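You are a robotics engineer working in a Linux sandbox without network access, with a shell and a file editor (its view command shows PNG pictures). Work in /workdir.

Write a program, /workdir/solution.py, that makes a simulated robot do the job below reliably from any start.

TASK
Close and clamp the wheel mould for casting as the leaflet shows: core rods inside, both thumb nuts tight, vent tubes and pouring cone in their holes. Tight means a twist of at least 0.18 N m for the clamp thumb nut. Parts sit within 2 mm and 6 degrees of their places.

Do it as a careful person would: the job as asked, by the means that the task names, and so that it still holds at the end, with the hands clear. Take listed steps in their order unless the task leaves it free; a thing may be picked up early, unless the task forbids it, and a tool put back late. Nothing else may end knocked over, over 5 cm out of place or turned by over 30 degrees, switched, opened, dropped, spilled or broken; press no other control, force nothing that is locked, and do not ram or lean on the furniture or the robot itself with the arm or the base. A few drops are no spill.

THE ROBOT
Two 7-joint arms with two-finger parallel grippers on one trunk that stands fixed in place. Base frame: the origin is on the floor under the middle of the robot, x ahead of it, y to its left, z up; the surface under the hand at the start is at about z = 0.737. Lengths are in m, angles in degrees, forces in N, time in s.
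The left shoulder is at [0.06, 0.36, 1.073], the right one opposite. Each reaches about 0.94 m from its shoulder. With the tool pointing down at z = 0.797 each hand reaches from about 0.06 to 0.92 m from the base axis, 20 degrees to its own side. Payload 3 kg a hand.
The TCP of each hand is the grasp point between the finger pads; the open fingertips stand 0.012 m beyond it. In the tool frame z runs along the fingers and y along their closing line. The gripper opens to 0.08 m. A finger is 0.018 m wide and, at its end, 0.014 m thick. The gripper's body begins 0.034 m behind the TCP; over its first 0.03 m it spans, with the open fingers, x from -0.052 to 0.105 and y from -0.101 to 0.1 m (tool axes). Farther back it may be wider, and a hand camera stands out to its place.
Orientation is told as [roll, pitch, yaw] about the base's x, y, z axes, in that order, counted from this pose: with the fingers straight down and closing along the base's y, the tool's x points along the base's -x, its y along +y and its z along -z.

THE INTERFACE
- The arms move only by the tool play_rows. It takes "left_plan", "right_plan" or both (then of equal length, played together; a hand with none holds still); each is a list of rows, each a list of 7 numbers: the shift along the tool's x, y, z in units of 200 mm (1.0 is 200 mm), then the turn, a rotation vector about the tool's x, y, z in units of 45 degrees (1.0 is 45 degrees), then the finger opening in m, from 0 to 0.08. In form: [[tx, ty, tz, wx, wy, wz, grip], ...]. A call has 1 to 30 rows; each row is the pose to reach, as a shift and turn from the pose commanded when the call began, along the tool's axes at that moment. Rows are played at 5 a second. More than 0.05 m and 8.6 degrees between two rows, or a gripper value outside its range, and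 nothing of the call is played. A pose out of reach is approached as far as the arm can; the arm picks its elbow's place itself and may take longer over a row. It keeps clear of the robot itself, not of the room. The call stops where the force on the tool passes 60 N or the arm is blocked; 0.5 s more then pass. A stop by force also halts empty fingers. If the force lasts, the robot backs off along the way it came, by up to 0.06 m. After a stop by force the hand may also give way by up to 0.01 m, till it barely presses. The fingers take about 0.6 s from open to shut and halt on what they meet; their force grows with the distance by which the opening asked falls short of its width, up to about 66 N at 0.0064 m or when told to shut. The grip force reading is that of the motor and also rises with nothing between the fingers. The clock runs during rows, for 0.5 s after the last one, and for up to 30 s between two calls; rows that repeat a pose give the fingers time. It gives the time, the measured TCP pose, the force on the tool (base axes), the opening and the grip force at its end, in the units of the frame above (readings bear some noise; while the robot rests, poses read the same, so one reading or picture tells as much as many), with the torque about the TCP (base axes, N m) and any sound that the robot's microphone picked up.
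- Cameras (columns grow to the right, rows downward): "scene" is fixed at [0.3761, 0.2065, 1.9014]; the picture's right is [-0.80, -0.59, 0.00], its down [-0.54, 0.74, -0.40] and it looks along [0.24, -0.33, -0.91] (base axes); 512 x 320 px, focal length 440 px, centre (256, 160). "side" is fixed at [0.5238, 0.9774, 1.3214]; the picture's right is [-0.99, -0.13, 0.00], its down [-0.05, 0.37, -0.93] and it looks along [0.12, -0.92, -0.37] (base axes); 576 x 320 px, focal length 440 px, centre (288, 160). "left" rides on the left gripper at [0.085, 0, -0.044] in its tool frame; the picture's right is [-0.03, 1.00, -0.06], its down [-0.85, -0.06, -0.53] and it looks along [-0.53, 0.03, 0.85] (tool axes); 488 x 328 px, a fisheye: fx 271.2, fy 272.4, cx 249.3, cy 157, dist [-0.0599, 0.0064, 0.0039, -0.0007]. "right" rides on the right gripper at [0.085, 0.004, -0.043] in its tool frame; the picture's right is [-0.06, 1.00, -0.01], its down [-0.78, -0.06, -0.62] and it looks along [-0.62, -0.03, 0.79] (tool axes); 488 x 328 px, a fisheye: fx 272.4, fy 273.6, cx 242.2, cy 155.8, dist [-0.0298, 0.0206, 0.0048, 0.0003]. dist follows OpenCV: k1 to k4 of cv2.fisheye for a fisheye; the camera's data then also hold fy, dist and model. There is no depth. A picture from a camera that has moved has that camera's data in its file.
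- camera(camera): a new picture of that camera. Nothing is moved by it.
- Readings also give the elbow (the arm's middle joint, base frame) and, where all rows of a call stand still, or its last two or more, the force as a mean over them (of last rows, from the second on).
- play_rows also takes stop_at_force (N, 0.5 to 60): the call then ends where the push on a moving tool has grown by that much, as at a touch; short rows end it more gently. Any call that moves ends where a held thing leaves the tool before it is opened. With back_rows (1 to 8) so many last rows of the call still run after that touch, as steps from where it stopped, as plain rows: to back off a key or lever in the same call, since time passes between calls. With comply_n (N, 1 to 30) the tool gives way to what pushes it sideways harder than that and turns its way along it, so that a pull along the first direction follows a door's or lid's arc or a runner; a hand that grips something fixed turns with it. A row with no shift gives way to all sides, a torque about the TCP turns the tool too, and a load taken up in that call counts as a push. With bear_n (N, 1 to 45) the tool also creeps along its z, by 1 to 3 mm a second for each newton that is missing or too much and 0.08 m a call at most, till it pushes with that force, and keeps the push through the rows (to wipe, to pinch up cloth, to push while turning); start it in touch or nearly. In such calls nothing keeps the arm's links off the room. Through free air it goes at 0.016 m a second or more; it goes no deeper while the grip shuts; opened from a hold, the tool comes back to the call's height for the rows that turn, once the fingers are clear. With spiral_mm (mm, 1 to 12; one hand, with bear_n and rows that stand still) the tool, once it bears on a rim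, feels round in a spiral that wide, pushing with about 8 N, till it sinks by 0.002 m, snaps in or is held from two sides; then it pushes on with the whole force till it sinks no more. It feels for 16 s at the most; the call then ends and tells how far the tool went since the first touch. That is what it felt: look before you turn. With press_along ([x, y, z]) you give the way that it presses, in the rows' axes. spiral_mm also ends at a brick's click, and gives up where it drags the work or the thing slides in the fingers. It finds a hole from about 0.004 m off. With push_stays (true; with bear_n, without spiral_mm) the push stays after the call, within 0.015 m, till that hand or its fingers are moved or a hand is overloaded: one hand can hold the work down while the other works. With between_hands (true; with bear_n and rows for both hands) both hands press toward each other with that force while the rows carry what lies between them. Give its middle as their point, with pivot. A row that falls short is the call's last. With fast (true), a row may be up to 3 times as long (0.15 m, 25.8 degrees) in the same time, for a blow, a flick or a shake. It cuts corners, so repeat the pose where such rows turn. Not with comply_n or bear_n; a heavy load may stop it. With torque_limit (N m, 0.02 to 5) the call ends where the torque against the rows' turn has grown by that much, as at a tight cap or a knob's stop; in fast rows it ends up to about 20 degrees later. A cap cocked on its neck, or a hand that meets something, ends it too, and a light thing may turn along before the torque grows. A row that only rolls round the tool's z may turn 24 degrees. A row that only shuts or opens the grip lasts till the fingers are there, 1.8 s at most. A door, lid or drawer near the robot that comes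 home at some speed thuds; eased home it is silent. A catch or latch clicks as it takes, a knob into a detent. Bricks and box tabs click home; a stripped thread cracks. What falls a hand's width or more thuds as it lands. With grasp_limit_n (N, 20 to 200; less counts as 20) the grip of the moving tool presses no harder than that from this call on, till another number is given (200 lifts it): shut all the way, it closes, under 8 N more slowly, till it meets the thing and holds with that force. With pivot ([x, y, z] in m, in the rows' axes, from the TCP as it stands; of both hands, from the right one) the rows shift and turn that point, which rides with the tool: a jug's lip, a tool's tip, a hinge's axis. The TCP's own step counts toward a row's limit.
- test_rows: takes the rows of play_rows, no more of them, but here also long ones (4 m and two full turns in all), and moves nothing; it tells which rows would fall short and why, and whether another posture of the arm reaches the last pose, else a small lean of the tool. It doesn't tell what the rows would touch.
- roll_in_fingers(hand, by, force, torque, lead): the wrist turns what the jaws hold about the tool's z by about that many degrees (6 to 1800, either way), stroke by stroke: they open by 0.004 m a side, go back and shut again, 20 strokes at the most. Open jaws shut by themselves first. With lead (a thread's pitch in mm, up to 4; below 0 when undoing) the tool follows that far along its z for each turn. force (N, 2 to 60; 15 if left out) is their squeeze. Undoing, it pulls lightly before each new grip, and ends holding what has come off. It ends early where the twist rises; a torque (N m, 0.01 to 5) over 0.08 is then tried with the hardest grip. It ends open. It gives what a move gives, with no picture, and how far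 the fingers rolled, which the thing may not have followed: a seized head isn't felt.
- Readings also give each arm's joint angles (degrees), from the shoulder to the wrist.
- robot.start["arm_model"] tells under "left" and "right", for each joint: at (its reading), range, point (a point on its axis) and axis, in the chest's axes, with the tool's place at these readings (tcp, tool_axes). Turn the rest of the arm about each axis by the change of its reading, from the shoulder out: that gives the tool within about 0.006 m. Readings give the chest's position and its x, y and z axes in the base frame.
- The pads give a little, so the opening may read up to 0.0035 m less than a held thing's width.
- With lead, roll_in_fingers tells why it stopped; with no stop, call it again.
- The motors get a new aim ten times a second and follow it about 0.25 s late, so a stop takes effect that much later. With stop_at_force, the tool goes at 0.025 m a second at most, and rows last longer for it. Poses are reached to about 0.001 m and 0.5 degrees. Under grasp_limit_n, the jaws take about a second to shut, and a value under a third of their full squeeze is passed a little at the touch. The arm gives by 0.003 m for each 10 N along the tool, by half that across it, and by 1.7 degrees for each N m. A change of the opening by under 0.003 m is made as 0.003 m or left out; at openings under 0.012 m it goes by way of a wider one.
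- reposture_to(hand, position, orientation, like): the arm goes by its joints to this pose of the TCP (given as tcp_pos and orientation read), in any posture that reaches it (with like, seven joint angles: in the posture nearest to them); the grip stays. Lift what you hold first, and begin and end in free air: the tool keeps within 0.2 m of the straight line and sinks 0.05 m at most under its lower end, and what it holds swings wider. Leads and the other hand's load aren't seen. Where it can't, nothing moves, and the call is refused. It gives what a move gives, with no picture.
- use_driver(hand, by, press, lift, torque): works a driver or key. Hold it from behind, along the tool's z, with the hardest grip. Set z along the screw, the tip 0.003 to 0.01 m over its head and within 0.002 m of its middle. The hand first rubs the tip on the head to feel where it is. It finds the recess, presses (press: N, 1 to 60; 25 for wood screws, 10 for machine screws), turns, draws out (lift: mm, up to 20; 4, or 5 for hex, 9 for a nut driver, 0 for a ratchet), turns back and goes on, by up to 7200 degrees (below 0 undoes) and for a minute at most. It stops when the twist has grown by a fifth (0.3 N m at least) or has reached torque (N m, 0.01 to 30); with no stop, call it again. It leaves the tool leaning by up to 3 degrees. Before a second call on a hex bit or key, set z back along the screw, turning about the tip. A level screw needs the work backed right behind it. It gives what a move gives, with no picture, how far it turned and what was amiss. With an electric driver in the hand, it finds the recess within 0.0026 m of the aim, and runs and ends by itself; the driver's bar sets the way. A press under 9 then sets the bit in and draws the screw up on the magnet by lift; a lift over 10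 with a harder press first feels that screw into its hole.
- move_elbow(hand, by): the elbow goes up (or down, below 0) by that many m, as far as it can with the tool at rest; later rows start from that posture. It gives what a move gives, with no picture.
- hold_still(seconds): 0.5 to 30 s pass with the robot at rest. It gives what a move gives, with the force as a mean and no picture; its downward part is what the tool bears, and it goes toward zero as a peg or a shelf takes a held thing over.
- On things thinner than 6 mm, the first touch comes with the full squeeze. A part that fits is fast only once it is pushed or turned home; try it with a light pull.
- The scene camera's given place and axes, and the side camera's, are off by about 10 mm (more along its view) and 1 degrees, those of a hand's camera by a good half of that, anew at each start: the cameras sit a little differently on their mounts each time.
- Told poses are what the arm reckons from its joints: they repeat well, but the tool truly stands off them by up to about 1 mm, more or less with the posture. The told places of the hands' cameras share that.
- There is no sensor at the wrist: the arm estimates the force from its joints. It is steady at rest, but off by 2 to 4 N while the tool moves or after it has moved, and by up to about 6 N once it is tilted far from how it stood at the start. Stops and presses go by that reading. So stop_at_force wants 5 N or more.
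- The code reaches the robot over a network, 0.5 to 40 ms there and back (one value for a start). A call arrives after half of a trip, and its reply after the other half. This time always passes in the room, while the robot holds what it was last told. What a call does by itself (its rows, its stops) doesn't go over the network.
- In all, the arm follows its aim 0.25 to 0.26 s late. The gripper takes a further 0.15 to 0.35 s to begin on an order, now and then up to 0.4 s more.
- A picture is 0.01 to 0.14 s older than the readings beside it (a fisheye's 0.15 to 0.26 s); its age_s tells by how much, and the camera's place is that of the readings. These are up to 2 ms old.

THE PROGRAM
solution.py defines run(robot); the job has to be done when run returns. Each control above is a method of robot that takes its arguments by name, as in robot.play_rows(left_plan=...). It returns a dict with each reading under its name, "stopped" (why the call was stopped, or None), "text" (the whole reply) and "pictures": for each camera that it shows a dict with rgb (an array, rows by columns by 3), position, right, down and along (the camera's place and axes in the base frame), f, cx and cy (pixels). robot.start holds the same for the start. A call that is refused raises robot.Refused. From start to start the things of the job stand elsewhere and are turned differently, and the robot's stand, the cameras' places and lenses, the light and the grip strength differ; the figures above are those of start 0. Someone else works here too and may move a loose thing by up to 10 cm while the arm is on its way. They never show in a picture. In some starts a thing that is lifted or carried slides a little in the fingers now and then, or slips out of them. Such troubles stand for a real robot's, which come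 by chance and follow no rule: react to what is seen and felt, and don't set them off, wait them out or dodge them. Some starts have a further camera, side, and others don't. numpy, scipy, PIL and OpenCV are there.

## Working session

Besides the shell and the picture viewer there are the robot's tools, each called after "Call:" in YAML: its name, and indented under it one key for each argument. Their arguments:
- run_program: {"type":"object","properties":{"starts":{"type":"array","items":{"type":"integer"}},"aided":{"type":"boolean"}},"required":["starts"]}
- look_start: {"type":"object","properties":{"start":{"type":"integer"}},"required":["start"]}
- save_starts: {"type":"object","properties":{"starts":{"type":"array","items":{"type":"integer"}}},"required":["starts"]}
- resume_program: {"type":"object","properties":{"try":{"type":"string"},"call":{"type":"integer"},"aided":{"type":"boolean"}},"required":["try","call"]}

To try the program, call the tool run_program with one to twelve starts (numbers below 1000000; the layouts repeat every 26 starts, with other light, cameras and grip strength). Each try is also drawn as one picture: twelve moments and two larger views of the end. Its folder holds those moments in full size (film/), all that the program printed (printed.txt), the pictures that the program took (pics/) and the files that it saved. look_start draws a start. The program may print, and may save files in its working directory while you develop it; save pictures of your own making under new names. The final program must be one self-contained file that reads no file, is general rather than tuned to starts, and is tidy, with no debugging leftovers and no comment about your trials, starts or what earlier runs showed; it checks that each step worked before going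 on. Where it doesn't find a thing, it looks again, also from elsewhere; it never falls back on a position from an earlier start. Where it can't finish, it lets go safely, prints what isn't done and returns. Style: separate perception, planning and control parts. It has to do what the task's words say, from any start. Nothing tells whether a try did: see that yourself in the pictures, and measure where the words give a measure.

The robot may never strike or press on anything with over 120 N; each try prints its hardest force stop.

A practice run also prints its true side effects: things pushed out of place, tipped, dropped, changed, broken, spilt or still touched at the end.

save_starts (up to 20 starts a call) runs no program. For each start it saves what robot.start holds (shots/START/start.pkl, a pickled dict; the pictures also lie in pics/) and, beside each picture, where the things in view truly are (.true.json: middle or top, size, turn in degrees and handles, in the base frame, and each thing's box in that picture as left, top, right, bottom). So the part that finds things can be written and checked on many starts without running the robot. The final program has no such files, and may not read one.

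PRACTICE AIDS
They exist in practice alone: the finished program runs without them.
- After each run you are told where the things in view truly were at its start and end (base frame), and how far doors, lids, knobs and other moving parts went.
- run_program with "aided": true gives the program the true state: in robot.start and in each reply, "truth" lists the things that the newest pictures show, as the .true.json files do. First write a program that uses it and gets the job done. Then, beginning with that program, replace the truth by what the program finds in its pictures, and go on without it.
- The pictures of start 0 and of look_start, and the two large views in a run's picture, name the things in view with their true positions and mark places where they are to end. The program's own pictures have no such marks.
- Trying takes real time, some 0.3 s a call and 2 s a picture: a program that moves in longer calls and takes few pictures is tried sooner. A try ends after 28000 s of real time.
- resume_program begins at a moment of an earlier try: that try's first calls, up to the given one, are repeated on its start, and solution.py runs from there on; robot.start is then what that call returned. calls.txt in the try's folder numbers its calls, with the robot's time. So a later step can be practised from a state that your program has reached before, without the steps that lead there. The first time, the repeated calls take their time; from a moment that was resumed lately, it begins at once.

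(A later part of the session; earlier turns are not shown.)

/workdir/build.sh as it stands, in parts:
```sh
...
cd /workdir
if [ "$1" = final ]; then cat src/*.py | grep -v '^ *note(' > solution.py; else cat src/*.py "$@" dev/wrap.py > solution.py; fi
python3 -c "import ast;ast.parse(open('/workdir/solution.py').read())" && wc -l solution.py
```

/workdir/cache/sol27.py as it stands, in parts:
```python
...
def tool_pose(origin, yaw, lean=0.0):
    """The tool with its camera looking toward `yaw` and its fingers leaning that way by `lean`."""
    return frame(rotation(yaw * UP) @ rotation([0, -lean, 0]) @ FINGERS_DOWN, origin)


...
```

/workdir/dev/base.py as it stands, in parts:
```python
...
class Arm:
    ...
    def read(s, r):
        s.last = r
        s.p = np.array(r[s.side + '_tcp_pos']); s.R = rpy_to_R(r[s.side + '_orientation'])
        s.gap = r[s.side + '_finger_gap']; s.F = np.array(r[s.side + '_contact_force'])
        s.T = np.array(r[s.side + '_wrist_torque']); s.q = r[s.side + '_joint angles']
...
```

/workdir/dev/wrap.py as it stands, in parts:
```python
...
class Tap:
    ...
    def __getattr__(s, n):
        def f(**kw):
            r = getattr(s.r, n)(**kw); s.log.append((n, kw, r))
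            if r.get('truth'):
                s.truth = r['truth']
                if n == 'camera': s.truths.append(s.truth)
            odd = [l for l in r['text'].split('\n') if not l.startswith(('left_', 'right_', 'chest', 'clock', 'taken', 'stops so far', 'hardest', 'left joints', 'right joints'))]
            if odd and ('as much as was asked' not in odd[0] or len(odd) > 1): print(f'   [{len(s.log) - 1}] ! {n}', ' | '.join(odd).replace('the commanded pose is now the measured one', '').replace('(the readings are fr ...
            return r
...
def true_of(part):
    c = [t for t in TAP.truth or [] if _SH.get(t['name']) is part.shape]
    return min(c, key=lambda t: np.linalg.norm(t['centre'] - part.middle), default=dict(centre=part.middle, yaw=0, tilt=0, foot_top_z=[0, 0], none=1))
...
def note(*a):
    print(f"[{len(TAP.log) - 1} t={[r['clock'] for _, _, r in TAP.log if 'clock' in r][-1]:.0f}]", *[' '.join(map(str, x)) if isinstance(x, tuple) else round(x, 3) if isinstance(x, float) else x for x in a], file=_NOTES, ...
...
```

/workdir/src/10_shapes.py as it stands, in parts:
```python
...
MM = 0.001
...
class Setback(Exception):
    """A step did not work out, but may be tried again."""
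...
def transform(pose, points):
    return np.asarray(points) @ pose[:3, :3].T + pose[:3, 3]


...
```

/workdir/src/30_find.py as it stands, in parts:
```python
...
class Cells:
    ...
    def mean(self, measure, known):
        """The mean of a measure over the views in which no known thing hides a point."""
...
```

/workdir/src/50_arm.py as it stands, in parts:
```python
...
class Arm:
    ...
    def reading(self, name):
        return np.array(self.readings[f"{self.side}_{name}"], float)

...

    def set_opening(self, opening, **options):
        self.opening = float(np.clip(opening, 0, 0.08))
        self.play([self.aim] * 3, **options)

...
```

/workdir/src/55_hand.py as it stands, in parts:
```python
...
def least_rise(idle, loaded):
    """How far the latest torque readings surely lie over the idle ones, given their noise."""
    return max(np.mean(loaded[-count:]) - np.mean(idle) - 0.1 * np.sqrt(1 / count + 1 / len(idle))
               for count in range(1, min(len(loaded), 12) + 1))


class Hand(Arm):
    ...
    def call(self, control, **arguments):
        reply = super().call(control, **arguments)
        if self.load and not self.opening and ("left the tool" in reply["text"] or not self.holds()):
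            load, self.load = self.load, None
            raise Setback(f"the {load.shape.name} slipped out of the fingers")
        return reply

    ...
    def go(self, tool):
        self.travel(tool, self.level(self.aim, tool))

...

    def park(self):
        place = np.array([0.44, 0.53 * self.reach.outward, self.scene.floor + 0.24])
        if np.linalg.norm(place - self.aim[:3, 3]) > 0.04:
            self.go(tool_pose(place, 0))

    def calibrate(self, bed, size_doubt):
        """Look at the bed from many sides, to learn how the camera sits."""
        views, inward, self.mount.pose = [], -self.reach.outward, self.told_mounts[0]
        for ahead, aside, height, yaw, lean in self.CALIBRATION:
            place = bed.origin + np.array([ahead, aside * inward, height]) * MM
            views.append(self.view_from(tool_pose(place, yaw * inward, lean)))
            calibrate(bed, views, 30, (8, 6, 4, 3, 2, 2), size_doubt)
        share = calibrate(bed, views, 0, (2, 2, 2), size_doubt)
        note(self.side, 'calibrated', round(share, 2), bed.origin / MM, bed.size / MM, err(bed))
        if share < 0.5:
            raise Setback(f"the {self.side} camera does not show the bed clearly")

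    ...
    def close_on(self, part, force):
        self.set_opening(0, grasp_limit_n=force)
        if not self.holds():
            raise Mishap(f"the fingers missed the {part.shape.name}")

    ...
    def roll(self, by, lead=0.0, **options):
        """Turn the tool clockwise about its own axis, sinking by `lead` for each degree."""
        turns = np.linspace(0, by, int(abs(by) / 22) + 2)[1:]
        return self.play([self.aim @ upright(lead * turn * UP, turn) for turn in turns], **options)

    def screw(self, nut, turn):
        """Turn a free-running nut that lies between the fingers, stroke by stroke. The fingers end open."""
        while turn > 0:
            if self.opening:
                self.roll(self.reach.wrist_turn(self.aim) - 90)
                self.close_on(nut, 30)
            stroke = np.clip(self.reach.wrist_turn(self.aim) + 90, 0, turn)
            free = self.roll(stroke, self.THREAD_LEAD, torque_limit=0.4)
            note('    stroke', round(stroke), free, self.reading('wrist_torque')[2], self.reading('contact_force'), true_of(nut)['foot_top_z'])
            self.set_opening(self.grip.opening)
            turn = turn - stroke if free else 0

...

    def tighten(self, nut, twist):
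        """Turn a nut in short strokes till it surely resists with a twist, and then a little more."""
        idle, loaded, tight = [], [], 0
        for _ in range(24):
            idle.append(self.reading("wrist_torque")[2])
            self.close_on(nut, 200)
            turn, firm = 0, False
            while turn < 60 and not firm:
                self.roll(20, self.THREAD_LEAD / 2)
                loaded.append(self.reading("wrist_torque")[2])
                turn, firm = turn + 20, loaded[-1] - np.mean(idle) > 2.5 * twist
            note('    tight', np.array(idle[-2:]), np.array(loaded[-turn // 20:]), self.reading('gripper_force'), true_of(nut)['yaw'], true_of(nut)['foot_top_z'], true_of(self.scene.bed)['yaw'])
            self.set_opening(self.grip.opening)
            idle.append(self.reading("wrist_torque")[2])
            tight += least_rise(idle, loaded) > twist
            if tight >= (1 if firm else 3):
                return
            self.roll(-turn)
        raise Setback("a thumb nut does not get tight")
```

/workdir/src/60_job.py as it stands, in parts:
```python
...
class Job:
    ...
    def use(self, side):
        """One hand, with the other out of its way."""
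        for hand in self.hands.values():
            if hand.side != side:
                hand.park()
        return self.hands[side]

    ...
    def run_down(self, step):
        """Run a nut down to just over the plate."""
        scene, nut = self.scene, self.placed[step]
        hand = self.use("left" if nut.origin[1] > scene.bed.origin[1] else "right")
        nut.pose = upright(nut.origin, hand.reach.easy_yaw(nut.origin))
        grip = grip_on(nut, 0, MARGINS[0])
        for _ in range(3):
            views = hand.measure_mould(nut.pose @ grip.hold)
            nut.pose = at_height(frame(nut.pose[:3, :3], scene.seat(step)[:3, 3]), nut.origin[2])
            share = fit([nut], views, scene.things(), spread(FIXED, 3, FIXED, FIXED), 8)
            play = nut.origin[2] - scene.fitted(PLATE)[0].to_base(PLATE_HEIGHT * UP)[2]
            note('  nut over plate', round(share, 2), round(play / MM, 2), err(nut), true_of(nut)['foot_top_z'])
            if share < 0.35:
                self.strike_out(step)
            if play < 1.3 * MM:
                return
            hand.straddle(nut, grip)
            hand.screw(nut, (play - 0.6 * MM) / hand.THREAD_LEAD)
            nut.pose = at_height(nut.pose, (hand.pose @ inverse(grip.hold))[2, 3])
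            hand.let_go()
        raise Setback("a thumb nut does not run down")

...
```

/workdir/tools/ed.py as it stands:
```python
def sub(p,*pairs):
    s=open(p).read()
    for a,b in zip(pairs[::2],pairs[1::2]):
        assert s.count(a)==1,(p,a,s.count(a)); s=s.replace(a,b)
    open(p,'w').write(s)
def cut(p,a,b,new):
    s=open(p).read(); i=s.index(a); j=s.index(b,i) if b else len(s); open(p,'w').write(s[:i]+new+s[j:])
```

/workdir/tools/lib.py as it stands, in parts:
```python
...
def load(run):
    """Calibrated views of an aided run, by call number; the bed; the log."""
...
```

```bash
cd /workdir && cat > /tmp/a.py <<'E'
import pickle,numpy as np
L=pickle.load(open('runs/028_start230/log.pkl','rb'))
for i in list(range(712,760)):
    n,k,r=L[i]
    if n!='play_rows': continue
    t=[t for t in r.get('truth') or [] if 'nut' in t['name']]
    print(i,round(r['right_orientation'][2],1),r['right_finger_gap'],r['right_gripper_force'],r['right_wrist_torque'],r['right_contact_force'],r['right_tcp_pos'])
print([t for t in L[711][2].get('truth') or L[713][2].get('truth') if 'nut' in t['name']])
print(L[716][2]['text'])
E
python3 /tmp/a.py
```

```text
712 0.1 0.0356 0.1 [-0.22, 0.05, -0.06] [-0.9, 0.5, 0.2] [0.4398, -0.5293, 0.9803]
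713 109.0 0.0356 0.0 [-0.06, 0.05, 0.04] [-0.4, 1.4, -0.5] [0.6339, -0.1414, 0.8273]
714 109.0 0.0356 0.0 [-0.13, 0.03, 0.17] [-0.3, 0.6, 0.6] [0.6336, -0.1413, 0.8023]
715 109.0 0.0356 0.1 [-0.12, 0.01, 0.17] [-0.4, 0.6, 0.5] [0.6336, -0.1412, 0.8023]
716 109.0 0.0233 30.2 [-0.17, 0.01, 0.22] [0.3, 1.2, 0.5] [0.6336, -0.1412, 0.8023]
717 89.4 0.0233 29.8 [-0.19, 0.11, 0.19] [-1.9, -0.2, -0.5] [0.6333, -0.1414, 0.8022]
718 69.4 0.0231 30.4 [-0.13, 0.07, 0.09] [-2.4, 1.0, -0.6] [0.6337, -0.141, 0.8019]
719 49.3 0.0235 29.5 [-0.11, 0.22, -0.05] [-1.8, 2.4, -0.3] [0.6335, -0.1414, 0.8021]
720 49.4 0.0354 0.2 [-0.14, 0.12, -0.12] [-1.0, 0.9, -0.1] [0.6337, -0.1416, 0.8022]
721 109.6 0.0354 0.0 [-0.1, 0.11, 0.16] [0.3, 1.4, -1.8] [0.6336, -0.1413, 0.8024]
722 109.1 0.0233 30.4 [-0.16, -0.21, -0.07] [-1.8, 1.1, -0.1] [0.6335, -0.1413, 0.8023]
723 89.5 0.0233 30.0 [-0.14, -0.11, 0.27] [-1.2, 2.1, 0.2] [0.6333, -0.1417, 0.8021]
724 69.4 0.0229 29.8 [-0.09, 0.16, -0.18] [0.0, 0.5, 0.2] [0.6336, -0.1414, 0.802]
725 49.0 0.0235 29.5 [-0.36, 0.12, 0.24] [-2.6, 1.4, -0.8] [0.6339, -0.1412, 0.8022]
726 49.0 0.0363 0.0 [-0.03, 0.17, 0.13] [0.0, 0.2, -0.2] [0.6339, -0.1413, 0.8021]
727 109.6 0.0363 0.1 [-0.2, -0.11, -0.02] [-0.4, 1.8, 0.0] [0.6329, -0.1408, 0.8029]
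728 109.3 0.0233 29.8 [0.03, 0.45, -0.04] [0.1, 0.4, -0.9] [0.6334, -0.1413, 0.8027]
729 89.7 0.0231 29.7 [-0.16, 0.01, 0.18] [-1.4, 1.7, 0.0] [0.6332, -0.1415, 0.803]
730 69.1 0.0229 29.7 [-0.15, 0.15, 0.13] [-2.7, 1.5, 0.1] [0.6332, -0.1413, 0.803]
731 49.2 0.0233 29.9 [-0.24, 0.16, 0.17] [-2.9, 2.9, 0.8] [0.633, -0.1412, 0.803]
732 49.2 0.0363 0.0 [-0.18, -0.06, -0.06] [-0.6, 2.1, 0.0] [0.6339, -0.1417, 0.803]
733 109.4 0.0363 0.0 [-0.12, 0.08, -0.11] [-0.5, 0.9, -0.7] [0.6337, -0.1418, 0.8026]
734 109.3 0.0233 30.5 [-0.13, -0.05, 0.09] [-1.0, 0.9, -0.9] [0.6337, -0.142, 0.8025]
735 89.5 0.0233 30.6 [-0.19, 0.05, 0.17] [-1.7, 1.2, -0.9] [0.6331, -0.1412, 0.8022]
736 68.9 0.0231 30.2 [-0.15, -0.18, 0.07] [-2.3, 1.1, -0.2] [0.6335, -0.1414, 0.8021]
737 49.2 0.0235 29.7 [-0.16, 0.25, -0.06] [-1.1, 1.8, -0.9] [0.6331, -0.1414, 0.8023]
738 49.2 0.0354 0.0 [-0.06, 0.22, -0.15] [0.1, 1.5, -0.5] [0.6336, -0.1416, 0.8024]
739 109.3 0.0354 0.0 [-0.21, 0.0, 0.07] [-0.9, 1.3, -0.7] [0.6332, -0.1412, 0.8027]
740 109.3 0.0233 29.7 [-0.22, -0.15, 0.09] [-2.0, 0.3, -0.2] [0.6339, -0.142, 0.8027]
741 89.3 0.0233 29.5 [-0.11, 0.04, 0.29] [-1.5, -0.4, -0.1] [0.6331, -0.1417, 0.8025]
742 69.1 0.0231 29.6 [-0.17, 0.05, 0.0] [-3.1, 2.1, 0.5] [0.6336, -0.1412, 0.8021]
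743 49.1 0.0233 30.0 [-0.2, 0.05, 0.02] [-1.6, 1.1, -0.8] [0.6332, -0.1414, 0.802]
744 49.1 0.0363 0.0 [-0.09, 0.12, 0.07] [-0.3, 0.5, -0.4] [0.6339, -0.1417, 0.8022]
745 109.5 0.0363 0.1 [-0.39, 0.08, 0.04] [0.2, 1.8, -0.7] [0.6334, -0.1414, 0.8024]
746 109.1 0.0233 29.7 [-0.23, 0.03, -0.03] [0.7, 2.5, 0.0] [0.6334, -0.1415, 0.8023]
747 89.6 0.0233 29.3 [-0.2, -0.14, 0.45] [-3.6, -0.6, 1.0] [0.633, -0.1418, 0.8024]
748 69.2 0.0231 29.6 [-0.33, -0.12, 0.2] [-4.1, 2.2, -0.6] [0.6332, -0.1414, 0.8022]
749 49.1 0.0235 30.4 [-0.17, 0.08, 0.2] [-3.0, 2.2, -0.2] [0.6335, -0.1416, 0.8024]
750 49.1 0.0354 0.0 [-0.11, -0.03, 0.03] [-0.5, 0.9, -0.6] [0.6338, -0.1414, 0.8022]
751 109.5 0.0354 0.0 [-0.33, 0.21, -0.07] [0.3, 1.4, 0.5] [0.6336, -0.1419, 0.8024]
752 108.9 0.0233 30.6 [-0.29, 0.15, -0.08] [-0.3, 1.8, 0.7] [0.6335, -0.1418, 0.8023]
753 89.4 0.0233 29.8 [0.01, -0.25, 0.27] [-2.7, 0.4, -0.9] [0.633, -0.1408, 0.8022]
754 69.2 0.0231 30.2 [-0.04, -0.03, 0.06] [-3.2, 0.0, -0.4] [0.6332, -0.1417, 0.8021]
755 49.2 0.0235 29.8 [-0.15, 0.1, 0.17] [-4.2, 1.4, -0.4] [0.6334, -0.1413, 0.8021]
756 49.2 0.0363 0.0 [-0.31, 0.09, 0.06] [-1.2, 1.4, -1.0] [0.6337, -0.1413, 0.8024]
757 109.5 0.0363 0.1 [-0.32, 0.06, -0.15] [-0.2, 2.1, 0.0] [0.6333, -0.141, 0.8025]
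758 109.1 0.0233 29.9 [-0.12, 0.09, 0.07] [-3.1, 0.9, -0.6] [0.6338, -0.1415, 0.8025]
759 89.3 0.0233 30.0 [-0.15, -0.02, 0.27] [-3.6, 0.5, 0.6] [0.6336, -0.1414, 0.8023]
[{'name': 'clamp thumb nut', 'centre': [0.658, -0.022, 0.797], 'size': [0.024, 0.024, 0.013], 'yaw': 39.0, 'tilt': 0, 'foot_top_z': [0.79, 0.803]}, {'name': 'clamp thumb nut', 'centre': [0.634, -0.142, 0.796], 'size': [0.024, 0.024, 0.013], 'yaw': 25.0, 'tilt': 0, 'foot_top_z': [0.789, 0.803]}]
clock: 1295.2
left_tcp_pos: [0.6576, -0.02, 0.8004]
left_orientation: [-0.3, -30.1, -100.9]
left_contact_force: [-0.9, 0.1, 0.1]
left_mean force: [-1.4, 0.81, 0.27]
left_wrist_torque: [-0.21, -0.19, -0.05]
left_finger_gap: 0.044
left_gripper_force: 30.4
left_joint angles: [-121.9, -56.3, 140.4, 89.0, 77.7, 60.8, -117.9]
left_elbow: [0.2619, 0.135, 1.1958]
right_tcp_pos: [0.6336, -0.1412, 0.8023]
right_orientation: [-0.1, 0.4, 109.0]
right_contact_force: [0.3, 1.2, 0.5]
right_mean force: [-0.19, 0.67, 0.77]
right_wrist_torque: [-0.17, 0.01, 0.22]
right_finger_gap: 0.0233
right_gripper_force: 30.2
right_joint angles: [-22.7, 47.8, 46.0, 109.1, -49.4, 45.2, -57.6]
right_elbow: [0.334, -0.4111, 1.2429]
right joints allow a turn about the tool's z of: [220.0, -160.0]
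chest position: [0.0, -0.0, 1.073]
chest axes: [[1.0, 0.0, 0.0], [0.0, 1.0, 0.0], [0.0, 0.0, 1.0]]
hardest press of base, trunk or arm so far: 31 N
stops so far: 2
```

```bash
cd /workdir && cat > /tmp/a.py <<'E'
import pickle,numpy as np,glob
import matplotlib; matplotlib.use('Agg'); import matplotlib.pyplot as plt
E
python3 /tmp/a.py; grep -l '     tight' runs/*/notes.txt runs/*/printed.txt | tr '\n' ' '; grep -v guess runs/028_start230/notes.txt | sed -n '200,520p' | grep -v '^\[[0-9]* t=[0-9]*\]     tight.* 2[0-9].0 \[0.789' | cut -c1-200 | head -40
```

```text
runs/028_start214/notes.txt runs/028_start226/notes.txt runs/028_start230/notes.txt runs/028_start231/notes.txt runs/028_start233/notes.txt runs/020_start3/printed.txt runs/021_start2/printed.txt runs/021_start4/printed.txt runs/021_start8/printed.txt [859 t=1454] SETBACK a thumb nut does not get tight
[881 t=1502] survey 5 5 cone e-0.1,0.8,-0.1 tube e-0.4,0.8,-0.6 tube e-0.4,0.2,-0.7
[886 t=1530]   mould 0.85 clam e-0.7,1.5,-2.4,y0.4 pink e-0.7,0.9,-2.6,y0.7 blue e-1.5,1.5,-3.0,y-0.7 pres e-0.1,0.6,-2.7,y-0.2
[889 t=1536]   reached 0.0 [-1.7  1.6  0.2]
[891 t=1538] ===== tighten right e-0.6,0.3,-1.2 44.2
[894 t=1547]   reached 0.0 [-1.5  1.5 -1.6]
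[1039 t=1700] SETBACK a thumb nut does not get tight
[1061 t=1748] survey 5 5 cone e-0.4,1.4,0.2 tube e-0.6,0.6,-0.7 tube e0.4,0.9,-0.6
[1066 t=1774]   mould 0.9 clam e-0.2,1.5,-2.3,y0.1 pink e-1.3,0.7,-2.7,y0.3 blue e-2.0,1.3,-3.0,y-0.3 pres e-0.8,1.5,-1.6,y0.4
[1069 t=1781]   reached 0.0 [-0.9  0.4  0.2]
[1071 t=1783] ===== tighten right e-1.6,0.2,-1.2 44.2
[1074 t=1791]   reached 0.0 [-0.8  0.2 -1.1]
[1112 t=1845]   mould 0.83 clam e-0.5,1.2,-0.4,y-0.1 pink e-0.3,1.5,-0.8,y0.2 blue e-0.9,2.0,-1.1,y0.0 pres e0.1,0.7,0.3,y0.1
[1115 t=1851]   reached 0.0 [-1.5  0.3  0.1]
[1117 t=1853] ===== tighten left e0.3,1.5,0.3 44.2
[1120 t=1862]   reached 0.0 [-0.8 -1.1  0.6]
[1125 t=1867]     tight [0.11] [0.19 0.06 0.2 ] 30.3 37.0 [0.79, 0.803] -102.0
[1131 t=1873]     tight [ 0.03 -0.04] [ 0.05  0.16 -0.09] 29.9 29.0 [0.79, 0.803] -102.0
[1137 t=1879]     tight [-0.03 -0.07] [ 0.25  0.27 -0.17] 29.9 29.0 [0.79, 0.803] -102.0
[1143 t=1886]     tight [-0.09 -0.06] [ 0.14  0.27 -0.11] 30.2 29.0 [0.79, 0.803] -102.0
[1149 t=1892]     tight [-0.1  -0.02] [ 0.15  0.22 -0.02] 29.7 29.0 [0.79, 0.803] -102.0
[1155 t=1898]     tight [-0.05 -0.01] [0.16 0.33 0.12] 29.8 29.0 [0.79, 0.803] -102.0
[1161 t=1904]     tight [ 0.08 -0.1 ] [ 0.14  0.28 -0.02] 29.4 29.0 [0.79, 0.803] -102.0
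[1167 t=1912]     tight [-0.05 -0.01] [ 0.15  0.38 -0.15] 30.0 29.0 [0.79, 0.803] -102.0
[1173 t=1919]     tight [-0.09 -0.13] [ 0.18  0.21 -0.04] 30.6 29.0 [0.79, 0.803] -102.0
[1179 t=1925]     tight [-0.08 -0.15] [ 0.19  0.25 -0.05] 29.9 29.0 [0.79, 0.803] -102.0
[1185 t=1932]     tight [-0.04 -0.19] [ 0.1   0.29 -0.04] 30.0 29.0 [0.79, 0.803] -102.0
[1191 t=1938]     tight [-0.02 -0.04] [ 0.07  0.25 -0.15] 29.4 29.0 [0.79, 0.803] -102.0
[1197 t=1945]     tight [-0.07 -0.04] [ 0.09  0.21 -0.12] 30.4 29.0 [0.79, 0.803] -102.0
[1203 t=1952]     tight [ 0.03 -0.02] [0.11 0.24 0.01] 29.9 29.0 [0.79, 0.803] -102.0
[1209 t=1959]     tight [-0.02 -0.15] [ 0.    0.25 -0.18] 29.8 29.0 [0.79, 0.803] -102.0
[1215 t=1965]     tight [-0.11 -0.04] [ 0.02  0.28 -0.15] 30.0 29.0 [0.79, 0.803] -102.0
[1221 t=1971]     tight [-0.13 -0.02] [0.02 0.21 0.02] 30.3 29.0 [0.79, 0.803] -102.0
[1227 t=1978]     tight [ 0.   -0.01] [-0.02  0.26 -0.07] 29.4 29.0 [0.79, 0.803] -102.0
[1233 t=1984]     tight [-0.1  -0.13] [ 0.08  0.22 -0.13] 29.8 29.0 [0.79, 0.803] -102.0
[1239 t=1990]     tight [-0.11 -0.03] [ 0.14  0.26 -0.06] 29.5 29.0 [0.79, 0.803] -102.0
[1245 t=1996]     tight [-0.11 -0.1 ] [ 0.22  0.33 -0.04] 30.1 29.0 [0.79, 0.803] -102.0
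[1251 t=2003]     tight [-0.03 -0.13] [ 0.01  0.28 -0.15] 30.1 29.0 [0.79, 0.803] -102.0
[1257 t=2009]     tight [-0.14 -0.14] [ 0.1   0.05 -0.21] 29.4 29.0 [0.79, 0.803] -102.0
[1263 t=2015]     tight [-0.19 -0.05] [ 0.04  0.23 -0.09] 29.8 29.0 [0.79, 0.803] -102.0Traceback (most recent call last):
  File "/tmp/a.py", line 2, in <module>
    import matplotlib; matplotlib.use('Agg'); import matplotlib.pyplot as plt
    ^^^^^^^^^^^^^^^^^
ModuleNotFoundError: No module named 'matplotlib'
```

```bash
cd /workdir && cat > tools/drift.py <<'E'
import pickle,sys,glob,numpy as np
a,_,b=sys.argv[1].partition('_'); L=pickle.load(open(glob.glob(f'/workdir/runs/{int(a):03d}_start{b or "*"}')[0]+'/log.pkl','rb')); s=sys.argv[2]; last=None
for i,(n,k,r) in enumerate(L[:int(sys.argv[3])]):
    if s+'_joint angles' not in r: continue
    j=np.array(r[s+'_joint angles']); lean='leant' in r['text']
    if last is None or np.abs(j-last)[:3].max()>float(sys.argv[4]) or lean:
        print(i,np.round(r[s+'_tcp_pos'],2).tolist(),round(r[s+'_orientation'][2]),j.round().astype(int).tolist(),np.round(r[s+'_elbow'],2).tolist(),'LEAN'*lean); last=j
E
python3 tools/drift.py 28_231 right 425 12; python3 - <<'E'
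import pickle
L=pickle.load(open('/workdir/runs/028_start231/log.pkl','rb'))
m=L[0][2]['arm_model']['right']
print(m['range']); print(m['axis']); print(m['point']); print(m['at'])
print(L[420][2]['text'][:400])
E
```

```text
0 [0.51, -0.25, 1.02] 0 [7, -11, 7, 138, 2, 53, 12] [0.08, -0.35, 1.4] 
4 [0.44, -0.53, 0.98] 0 [-9, -16, -15, 150, -6, 46, -20] [0.04, -0.38, 1.4] 
8 [0.7, -0.03, 0.9] 0 [22, 42, 6, 83, -5, 55, 30] [0.31, -0.25, 1.25] 
12 [0.74, -0.03, 0.84] 0 [33, 46, -8, 94, -18, 19, 44] [0.3, -0.22, 1.24] 
14 [0.68, -0.03, 0.84] 0 [19, 56, 10, 64, 1, 78, 26] [0.35, -0.25, 1.18] 
16 [0.68, -0.05, 0.83] -30 [26, 42, 0, 92, 0, 46, 56] [0.31, -0.24, 1.25] 
18 [0.68, -0.0, 0.83] 90 [12, 49, 22, 84, -21, 51, -49] [0.33, -0.27, 1.22] 
22 [0.44, -0.53, 0.98] 0 [-39, -16, 15, 150, 6, 45, -28] [0.07, -0.34, 1.4] 
46 [0.62, -0.1, 0.92] -6 [-7, 28, 34, 110, -20, 48, 44] [0.27, -0.34, 1.32] 
48 [0.78, -0.1, 0.92] 84 [-3, 59, 40, 61, -36, 71, -50] [0.37, -0.32, 1.18] 
50 [0.73, -0.3, 0.92] 84 [-32, 42, 46, 95, -34, 58, -59] [0.31, -0.45, 1.27] 
52 [0.6, -0.29, 0.92] -6 [-31, 16, 38, 127, -15, 41, 24] [0.22, -0.39, 1.36] 
54 [0.44, -0.53, 0.98] 0 [-48, -17, 24, 150, 9, 45, -31] [0.07, -0.32, 1.4] 
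143 [0.68, -0.04, 0.85] 84 [-1, 49, 36, 88, -34, 54, -38] [0.34, -0.32, 1.23] 
147 [0.61, -0.22, 0.82] 119 [-29, 36, 44, 121, -41, 39, -78] [0.29, -0.43, 1.29] 
155 [0.65, -0.19, 0.76] 120 [-20, 49, 36, 108, -46, 39, -75] [0.34, -0.41, 1.23] 
160 [0.68, -0.03, 0.81] 84 [0, 53, 34, 87, -35, 51, -38] [0.35, -0.31, 1.21] 
178 [0.79, -0.05, 0.82] 86 [8, 70, 31, 48, -31, 67, -54] [0.37, -0.27, 1.11] 
189 [0.68, -0.03, 0.83] 84 [0, 51, 34, 88, -33, 52, -39] [0.35, -0.31, 1.22] 
192 [0.44, -0.53, 0.98] 0 [-45, -16, 21, 150, 8, 46, -30] [0.07, -0.33, 1.4] 
202 [0.64, -0.11, 0.92] -5 [-11, 30, 38, 108, -24, 50, 44] [0.28, -0.35, 1.31] 
204 [0.8, -0.1, 0.92] 85 [-2, 63, 43, 55, -39, 74, -52] [0.37, -0.32, 1.16] 
206 [0.75, -0.31, 0.92] 85 [-34, 46, 48, 91, -38, 61, -60] [0.32, -0.46, 1.25] 
208 [0.62, -0.3, 0.92] -6 [-34, 20, 41, 124, -19, 43, 25] [0.23, -0.41, 1.35] 
210 [0.68, -0.03, 0.85] 0 [-1, 49, 36, 88, -33, 54, 45] [0.34, -0.31, 1.23] 
218 [0.66, -0.27, 0.82] 19 [-29, 38, 38, 114, -36, 40, 13] [0.3, -0.43, 1.28] 
230 [0.69, 0.03, 0.83] 45 [4, 60, 40, 75, -40, 59, 5] [0.36, -0.28, 1.18] 
243 [0.69, 0.03, 0.81] 162 [-2, 68, 53, 73, -55, 64, -106] [0.37, -0.31, 1.14] 
245 [0.69, 0.03, 0.81] -18 [11, 58, 29, 75, -30, 55, 64] [0.35, -0.26, 1.18] 
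247 [0.69, 0.03, 0.81] 162 [-2, 69, 53, 73, -55, 65, -107] [0.38, -0.31, 1.14] 
249 [0.69, 0.03, 0.81] -18 [10, 58, 30, 75, -31, 55, 65] [0.35, -0.26, 1.18] 
251 [0.69, 0.03, 0.81] 162 [-3, 69, 54, 73, -56, 65, -106] [0.38, -0.31, 1.14] 
253 [0.69, 0.03, 0.81] -18 [11, 58, 30, 75, -31, 56, 65] [0.35, -0.26, 1.18] 
255 [0.69, 0.03, 0.81] 162 [-2, 68, 53, 73, -56, 64, -107] [0.37, -0.31, 1.14] 
257 [0.69, 0.03, 0.81] 45 [4, 62, 40, 74, -41, 58, 6] [0.36, -0.28, 1.17] 
263 [0.44, -0.53, 0.98] 0 [-64, -19, 40, 150, 17, 47, -37] [0.09, -0.3, 1.39] 
323 [0.67, -0.1, 0.86] 41 [-14, 46, 44, 98, -39, 53, 4] [0.33, -0.37, 1.25] 
327 [0.82, -0.13, 0.83] 11 [1, 70, 33, 49, -33, 68, 17] [0.38, -0.31, 1.11] 
339 [0.67, -0.1, 0.83] 41 [-13, 49, 42, 98, -40, 50, 5] [0.34, -0.37, 1.24] 
346 [0.67, -0.1, 0.81] 154 [-23, 60, 56, 96, -58, 57, -100] [0.36, -0.41, 1.19] 
348 [0.67, -0.1, 0.81] -27 [-4, 46, 30, 98, -31, 45, 68] [0.34, -0.34, 1.24] 
350 [0.67, -0.1, 0.81] 153 [-23, 60, 56, 96, -58, 58, -99] [0.36, -0.41, 1.19] 
352 [0.67, -0.1, 0.81] -27 [-4, 46, 31, 98, -31, 45, 69] [0.34, -0.34, 1.24] 
354 [0.67, -0.1, 0.81] 154 [-23, 61, 56, 96, -59, 58, -99] [0.36, -0.41, 1.19] 
356 [0.67, -0.1, 0.81] -27 [-5, 46, 31, 98, -32, 45, 69] [0.34, -0.34, 1.24] 
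358 [0.67, -0.1, 0.81] 153 [-23, 61, 56, 96, -58, 58, -99] [0.36, -0.41, 1.19] 
360 [0.67, -0.1, 0.81] 41 [-13, 51, 41, 97, -43, 49, 6] [0.35, -0.37, 1.23] 
374 [0.67, -0.1, 0.81] 153 [-23, 61, 56, 96, -59, 58, -99] [0.36, -0.41, 1.19] 
376 [0.67, -0.1, 0.81] -27 [-4, 46, 31, 98, -31, 45, 69] [0.34, -0.34, 1.24] 
378 [0.67, -0.1, 0.81] 153 [-23, 61, 56, 96, -59, 58, -98] [0.36, -0.41, 1.19] 
380 [0.67, -0.1, 0.81] -27 [-5, 46, 32, 98, -33, 45, 69] [0.34, -0.34, 1.24] 
382 [0.67, -0.1, 0.81] 153 [-22, 60, 56, 96, -58, 58, -99] [0.36, -0.41, 1.19] 
384 [0.67, -0.1, 0.81] -27 [-5, 46, 32, 98, -33, 45, 70] [0.34, -0.34, 1.24] 
386 [0.67, -0.1, 0.81] 153 [-23, 61, 56, 95, -59, 58, -98] [0.36, -0.41, 1.19] 
388 [0.67, -0.1, 0.81] -27 [-5, 46, 32, 98, -32, 45, 69] [0.34, -0.34, 1.24] 
390 [0.67, -0.1, 0.81] 153 [-23, 61, 57, 96, -60, 58, -99] [0.36, -0.41, 1.18] 
392 [0.67, -0.1, 0.81] -27 [-6, 47, 32, 98, -34, 45, 70] [0.34, -0.34, 1.24] 
394 [0.67, -0.1, 0.81] 154 [-23, 62, 57, 96, -60, 58, -99] [0.36, -0.41, 1.18] 
396 [0.67, -0.1, 0.81] -27 [-6, 47, 33, 98, -34, 45, 70] [0.34, -0.35, 1.24] 
398 [0.67, -0.1, 0.81] 153 [-23, 62, 57, 95, -60, 58, -98] [0.36, -0.41, 1.18] 
400 [0.67, -0.1, 0.81] -27 [-6, 47, 33, 98, -34, 45, 70] [0.34, -0.34, 1.24] 
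402 [0.67, -0.1, 0.81] 153 [-23, 62, 57, 95, -60, 59, -98] [0.36, -0.41, 1.18] 
404 [0.67, -0.1, 0.81] -27 [-6, 47, 33, 98, -34, 45, 70] [0.34, -0.34, 1.24] 
406 [0.67, -0.1, 0.81] 153 [-23, 62, 57, 95, -60, 59, -98] [0.36, -0.42, 1.18] 
408 [0.67, -0.1, 0.81] -27 [-6, 47, 32, 98, -34, 45, 70] [0.34, -0.34, 1.24] 
410 [0.67, -0.1, 0.81] 153 [-24, 62, 57, 95, -61, 59, -98] [0.36, -0.42, 1.18] 
416 [0.67, -0.1, 0.86] 63 [-19, 50, 51, 98, -45, 56, -14] [0.34, -0.39, 1.24] 
420 [0.47, -0.48, 0.96] 8 [-135, 24, 118, 148, -29, 46, -2] [0.05, -0.48, 1.38] LEAN
421 [0.45, -0.5, 0.97] 4 [-140, 27, 118, 148, -32, 50, -1] [0.02, -0.48, 1.37] LEAN
422 [0.45, -0.5, 0.97] 4 [-140, 27, 118, 148, -32, 50, -1] [0.02, -0.48, 1.37] LEAN
424 [0.45, -0.5, 0.97] 4 [-140, 27, 118, 148, -32, 50, -1] [0.02, -0.48, 1.37] LEAN
[[-164.0, 164.0], [-99.0, 99.0], [-164.0, 164.0], [6.0, 174.0], [-164.0, 164.0], [-33.0, 179.0], [-209.0, 119.0]]
[[0.0, 0.0, 1.0], [-0.1167, 0.9932, 0.0], [-0.1915, -0.0225, 0.9812], [-0.2276, 0.9735, -0.0221], [0.7765, 0.1677, -0.6073], [-0.2113, 0.9774, -0.0002], [-0.0003, -0.0003, -1.0]]
[[0.06, -0.36, 0.0], [0.06, -0.36, 0.0], [-0.0005, -0.3671, 0.3101], [0.0783, -0.3483, 0.3259], [0.4249, -0.2711, 0.1582], [0.4249, -0.2711, 0.1582], [0.5109, -0.2525, 0.0511]]
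[6.7, -11.12, 6.58, 138.45, 1.58, 52.62, 12.16]
clock: 788.0
left_tcp_pos: [0.4408, 0.5284, 0.979]
left_orientation: [-0.3, -0.2, -0.1]
left_contact_force: [-1.5, 1.5, 0.6]
left_wrist_torque: [-0.32, -0.02, -0.11]
left_finger_gap: 0.0796
left_gripper_force: 0.0
left_joint angles: [-20.7, -14.8, -3.3, 149.9, -0.7, 44.8, -23.5]
left_elbow: [0.0572, 0.364, 1.3999]
right_tcp_pos: [0.4676, -0.476, 0.9609]
right_orientation: [0.0, -0.3, 7.7]
right_co
```

```bash
cd /workdir && python3 tools/drift.py 28_230 left 470 22 | awk '$1<245 || $1>295'; echo;  python3 tools/drift.py 28_230 right 380 22 | awk '$1>280'; cat tools/ed.py
```

```text
0 [0.58, 0.25, 1.03] 0 [8, 1, 5, 125, 0, 55, 12] [0.14, 0.34, 1.39] 
5 [0.64, -0.08, 0.92] 0 [29, 40, 11, 82, -8, 58, 42] [0.29, 0.22, 1.26] 
7 [0.44, 0.53, 0.98] 0 [-9, -16, -15, 150, -6, 46, -20] [0.04, 0.38, 1.4] 
23 [0.68, -0.08, 0.9] 0 [29, 50, 9, 69, -8, 62, 39] [0.31, 0.2, 1.22] 
35 [0.63, -0.09, 0.84] -155 [13, 54, 35, 81, -35, 56, -99] [0.34, 0.25, 1.2] 
37 [0.64, 0.0, 0.92] -9 [21, 33, 12, 96, -8, 52, 28] [0.28, 0.26, 1.29] 
39 [0.76, -0.02, 0.92] -99 [19, 64, 23, 44, -21, 76, -64] [0.35, 0.23, 1.15] 
43 [0.67, 0.19, 0.92] -9 [5, 25, 12, 108, -7, 47, 11] [0.26, 0.33, 1.32] 
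45 [0.44, 0.53, 0.98] 0 [-18, -15, -6, 150, -2, 46, -22] [0.05, 0.37, 1.4] 
55 [0.65, -0.08, 0.85] -100 [22, 50, 21, 78, -20, 55, -53] [0.32, 0.22, 1.22] 
59 [0.69, 0.14, 0.82] 20 [22, 39, -3, 100, 3, 41, 38] [0.3, 0.26, 1.27] 
74 [0.65, -0.08, 0.79] -100 [23, 56, 19, 77, -21, 50, -52] [0.33, 0.22, 1.18] 
145 [0.44, 0.53, 0.98] 0 [-11, -16, -13, 150, -5, 46, -20] [0.05, 0.38, 1.4] 
309 [0.44, 0.53, 0.98] 0 [-7, -16, -17, 150, -7, 46, -18] [0.04, 0.38, 1.4] 
319 [0.62, 0.0, 0.92] -9 [26, 30, 8, 100, -5, 50, 26] [0.26, 0.25, 1.31] 
321 [0.75, -0.03, 0.92] -100 [21, 63, 19, 43, -18, 76, -65] [0.35, 0.22, 1.15] 
325 [0.65, 0.19, 0.92] -10 [10, 22, 6, 112, -3, 46, 9] [0.25, 0.32, 1.33] 
327 [0.44, 0.53, 0.98] 0 [-12, -16, -12, 150, -5, 46, -20] [0.05, 0.37, 1.4] 
337 [0.62, 0.0, 0.92] -10 [21, 31, 13, 99, -9, 51, 29] [0.27, 0.26, 1.3] 
339 [0.75, -0.03, 0.92] -100 [18, 62, 24, 48, -22, 74, -63] [0.35, 0.23, 1.16] 
343 [0.65, 0.19, 0.92] -10 [3, 23, 13, 112, -7, 46, 11] [0.26, 0.33, 1.33] 
345 [0.44, 0.53, 0.98] 0 [-19, -16, -5, 150, -2, 46, -22] [0.05, 0.36, 1.4] 
354 [0.44, 0.53, 0.98] 0 [-18, -16, -5, 150, -2, 46, -22] [0.05, 0.36, 1.4] LEAN
355 [0.44, 0.53, 0.98] 0 [-18, -16, -5, 150, -2, 46, -22] [0.05, 0.36, 1.4] LEAN
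356 [0.62, 0.0, 0.92] -10 [16, 31, 19, 99, -12, 52, 30] [0.27, 0.27, 1.3] LEAN
358 [0.75, -0.03, 0.92] -100 [17, 63, 28, 46, -26, 76, -62] [0.35, 0.23, 1.15] LEAN
360 [0.78, 0.17, 0.92] -100 [-5, 49, 30, 72, -25, 65, -73] [0.35, 0.34, 1.23] LEAN
362 [0.65, 0.19, 0.92] -10 [-1, 23, 18, 112, -10, 46, 13] [0.26, 0.34, 1.33] LEAN
364 [0.44, 0.53, 0.98] 0 [-26, -16, 2, 150, 1, 45, -24] [0.06, 0.35, 1.4] LEAN
365 [0.44, 0.53, 0.98] 0 [-26, -16, 2, 150, 1, 45, -24] [0.06, 0.35, 1.4] LEAN
457 [0.65, -0.08, 0.86] -100 [19, 50, 24, 78, -23, 56, -52] [0.32, 0.23, 1.22] 
462 [0.66, -0.02, 0.83] -101 [-9, 55, 44, 96, -9, 33, -75] [0.36, 0.35, 1.2] 

310 [0.59, -0.15, 0.92] -10 [-18, 21, 40, 122, -20, 44, 44] [0.24, -0.36, 1.35] 
312 [0.75, -0.16, 0.92] 80 [-16, 50, 45, 81, -38, 64, -46] [0.34, -0.38, 1.23] 
314 [0.69, -0.36, 0.92] 80 [-45, 36, 50, 107, -34, 53, -59] [0.27, -0.48, 1.3] 
316 [0.56, -0.34, 0.92] -10 [-44, 9, 46, 136, -11, 38, 20] [0.18, -0.39, 1.38] 
318 [0.44, -0.53, 0.98] 0 [-54, -18, 31, 150, 12, 46, -33] [0.08, -0.31, 1.4] 
328 [0.59, -0.15, 0.91] -10 [-26, 24, 49, 121, -26, 46, 49] [0.25, -0.38, 1.34] 
330 [0.75, -0.16, 0.92] 80 [-20, 54, 51, 80, -43, 67, -43] [0.35, -0.39, 1.22] 
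332 [0.69, -0.36, 0.92] 80 [-50, 40, 57, 107, -41, 56, -55] [0.27, -0.5, 1.29] 
334 [0.56, -0.34, 0.92] -10 [-55, 11, 57, 136, -15, 38, 23] [0.18, -0.41, 1.37] 
336 [0.44, -0.53, 0.98] 0 [-64, -20, 41, 150, 18, 47, -37] [0.09, -0.29, 1.39] 
346 [0.59, -0.15, 0.92] -10 [-32, 28, 56, 121, -31, 48, 52] [0.26, -0.4, 1.33] 
348 [0.75, -0.16, 0.92] 80 [-22, 57, 57, 80, -49, 70, -41] [0.35, -0.41, 1.21] 
350 [0.69, -0.36, 0.92] 80 [-54, 45, 63, 106, -48, 60, -52] [0.27, -0.52, 1.27] 
352 [0.56, -0.34, 0.92] -10 [-66, 16, 67, 136, -23, 40, 29] [0.18, -0.44, 1.37] 
354 [0.46, -0.49, 0.97] -2 [-135, 26, 116, 148, -32, 49, 8] [0.04, -0.49, 1.37] LEAN
355 [0.45, -0.51, 0.97] -1 [-138, 30, 116, 148, -35, 51, 6] [0.02, -0.5, 1.37] LEAN
356 [0.45, -0.51, 0.97] -1 [-138, 30, 116, 148, -35, 51, 6] [0.02, -0.5, 1.37] LEAN
358 [0.45, -0.51, 0.97] -1 [-138, 30, 116, 148, -35, 51, 6] [0.02, -0.5, 1.37] LEAN
360 [0.45, -0.51, 0.97] -1 [-138, 30, 116, 148, -35, 51, 6] [0.02, -0.5, 1.37] LEAN
362 [0.45, -0.51, 0.97] -1 [-138, 30, 116, 148, -35, 51, 6] [0.02, -0.5, 1.37] LEAN
364 [0.45, -0.51, 0.97] -1 [-138, 30, 116, 148, -35, 51, 6] [0.02, -0.5, 1.37] LEAN
365 [0.59, -0.15, 0.92] -9 [-110, -25, 130, 121, 27, 46, 12] [0.18, -0.21, 1.34] LEAN
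367 [0.76, -0.16, 0.92] 80 [-134, -49, 138, 81, 34, 63, -82] [0.29, -0.2, 1.23] 
371 [0.56, -0.34, 0.92] -10 [-100, -32, 102, 134, 44, 48, -18] [0.17, -0.2, 1.33] 
373 [0.64, -0.14, 0.86] 32 [-112, -42, 129, 110, 44, 50, -39] [0.21, -0.15, 1.27] 
377 [0.69, -0.41, 0.83] 8 [-137, -51, 126, 106, 52, 52, -44] [0.31, -0.22, 1.23] 
def sub(p,*pairs):
    s=open(p).read()
    for a,b in zip(pairs[::2],pairs[1::2]):
        assert s.count(a)==1,(p,a,s.count(a)); s=s.replace(a,b)
    open(p,'w').write(s)
def cut(p,a,b,new):
    s=open(p).read(); i=s.index(a); j=s.index(b,i) if b else len(s); open(p,'w').write(s[:i]+new+s[j:])
```

```bash
cd /workdir && cat > /tmp/e.py <<'E'
exec(open('tools/ed.py').read())
sub('src/50_arm.py','''    def set_opening(self''','''    def raise_elbow(self):
        """Undo the elbow's sideways drift, by which the forearm would rub on the upper arm when they fold."""
        if abs(self.reading("joint angles")[2]) > 20:
            self.call("move_elbow", hand=self.side, by=0.15)

    def set_opening(self''')
cut('src/55_hand.py','    def park(self)','    def calibrate','''    def park(self):
        """Wait in line with the mat's end, as near to the robot as the arm folds easily."""
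        mat = self.scene.mat.pose
        place = transform(mat, (0, 0.38 * self.reach.outward, 0.24))
        place += mat[:3, 0] * (0.45 - place[0]) / mat[0, 0]
        if np.linalg.norm(place - self.aim[:3, 3]) > 0.04:
            self.raise_elbow()
            self.go(tool_pose(place, 0))

''')
cut('src/55_hand.py','    def tighten','','''    def tighten(self, nut, twist):
        """Turn a nut in short strokes till it surely resists with a twist, and then a little more.

        Weak fingers ride over the corners of a tight nut, so each third of the stroke is judged by itself.
        """
        idle, thirds, signs = [], ([], [], []), 0
        for _ in range(36):
            idle.append(self.reading("wrist_torque")[2])
            self.close_on(nut, 200)
            for count, loaded in enumerate(thirds, 1):
                self.roll(20, self.THREAD_LEAD / 2)
                loaded.append(self.reading("wrist_torque")[2])
                firm = loaded[-1] - np.mean(idle) > 2.5 * twist
                if firm:
                    break
            note('    tight', np.array(idle[-2:]), np.array([t[-1] for t in thirds[:count]]), signs, self.reading('gripper_force'), true_of(nut)['yaw'], true_of(nut)['foot_top_z'], true_of(self.scene.bed)['yaw'], self.reading('contact_force'))
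            self.set_opening(self.grip.opening)
            idle.append(self.reading("wrist_torque")[2])
            signs += sum((firm, any(least_rise(idle, loaded) > twist for loaded in thirds[:count])))
            if signs >= 3:
                return
            self.roll(-20 * count)
        raise Setback("a thumb nut does not get tight")
''')
sub('src/55_hand.py','''            if self.opening:
                self.roll(self.reach''','''            if self.opening:
                self.roll(self.reach''','while turn > 0:','while turn > 10:')
sub('src/60_job.py','play < 1.3 * MM','play < 2.1 * MM','(play - 0.6 * MM)','(play - 1.5 * MM)')
sub('dev/wrap.py','''s.log.append((n, kw, r))
''','''s.log.append((n, kw, r))
            assert r.get('clock', 0) - s.start['clock'] < 2100, 'dev time limit'
''')
E
python3 /tmp/e.py; cat > dev/ex14.py <<'E'


def run(robot):
    def show(r): print(r['clock'], [r['right_'+k] for k in ('tcp_pos','orientation','joint angles','elbow')], [l for l in r['text'].split('\n') if not l.startswith(('left','right_','chest'))])
    show(robot.hold_still(seconds=.5))
    show(robot.move_elbow(hand='right', by=0.15))
    show(robot.play_rows(right_plan=[[0,0,0,0,0,0,.08]]*2))
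    show(robot.move_elbow(hand='right', by=0.15))
    show(robot.play_rows(right_plan=[[0,0,0,0,0,0,.08]]*2))
E
./build.sh dev/ex14.py; sed -n '350,354p' runs/028_start230/calls.txt | cut -c1-100
```

```text
1868 solution.py
350 720.9 s play_rows
351 720.9 s camera
352 725.0 s play_rows
353 725.0 s camera
354 758.0 s play_rows
```

Call:
resume_program:
  try: "028_start230"
  call: 353

```text
start 230: the program ran to its end; ended at 732 s after 9 calls; force stops 0; side effects: none; picture: runs/029_start230/film.png
truly, at the start (base frame, m): pink mould half middle [0.701, 0.096, 0.75], turned 20.0 degrees; blue mould half middle [0.651, -0.274, 0.748], turned 159.0 degrees; pressure plate middle [0.743, -0.1, 0.744], turned 80.0 degrees; brass core rod middle [0.785, 0.128, 0.756], turned -62.0 degrees; vent tube middle [0.744, 0.048, 0.766], turned 20.0 degrees; brass core rod middle [0.778, 0.087, 0.756], turned -104.0 degrees; vent tube middle [0.764, 0.005, 0.767], turned -153.0 degrees; pouring cone middle [0.827, -0.111, 0.761], turned -99.0 degrees; clamp thumb nut middle [0.804, -0.055, 0.747], turned 36.0 degrees; clamp thumb nut middle [0.693, -0.458, 0.738], turned -35.0 degrees; clamp bed middle [0.645, -0.083, 0.768], turned -100.0 degrees; teal project board middle [0.687, -0.09, 0.743], turned -100.0 degrees
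truly, at the end (base frame, m): pink mould half middle [0.645, -0.082, 0.759], turned -100.0 degrees; blue mould half middle [0.645, -0.082, 0.774], turned -100.0 degrees; pressure plate middle [0.645, -0.083, 0.786], turned 80.0 degrees; vent tube middle [0.744, 0.048, 0.766], turned 20.0 degrees; vent tube middle [0.764, 0.005, 0.767], turned -153.0 degrees; pouring cone middle [0.827, -0.111, 0.761], turned -99.0 degrees; clamp thumb nut middle [0.655, -0.022, 0.798], turned 49.0 degrees; clamp thumb nut middle [0.693, -0.458, 0.738], turned -35.0 degrees; clamp bed middle [0.645, -0.082, 0.768], turned -100.0 degrees; teal project board middle [0.687, -0.09, 0.743], turned -100.0 degrees
727.1 [[0.5608, -0.3406, 0.9155], [0.0, 0.1, -9.8], [-65.5, 16.1, 66.9, 135.8, -23.3, 40.2, 28.6], [0.1781, -0.437, 1.368]] ['clock: 727.1']
728.0 [[0.5607, -0.3407, 0.9155], [0.0, 0.1, -9.8], [-58.6, 12.5, 60.1, 136.2, -17.3, 38.8, 24.4], [0.1779, -0.4151, 1.373]] ['clock: 728.0', 'right hand out of reach, approached as far as the arm can: row 1']
729.0 [[0.5607, -0.3407, 0.9155], [0.0, 0.1, -9.8], [-58.6, 12.5, 60.1, 136.2, -17.4, 38.8, 24.4], [0.1779, -0.4151, 1.373]] ['clock: 729.0', "right joints allow a turn about the tool's z of: [100.0, -260.0]"]
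730.7 [[0.5606, -0.3409, 0.9164], [-0.1, 0.1, -9.8], [-17.5, 6.3, 19.6, 136.7, -3.5, 37.5, 14.5], [0.175, -0.3671, 1.379]] ['clock: 730.7', 'right hand out of reach, approached as far as the arm can: row 1']
731.6 [[0.5605, -0.341, 0.9162], [-0.1, 0.1, -9.8], [-17.6, 6.4, 19.6, 136.7, -3.6, 37.5, 14.6], [0.175, -0.3679, 1.3781]] ['clock: 731.6', "right joints allow a turn about the tool's z of: [100.0, -220.0]"]
cpu 0
```

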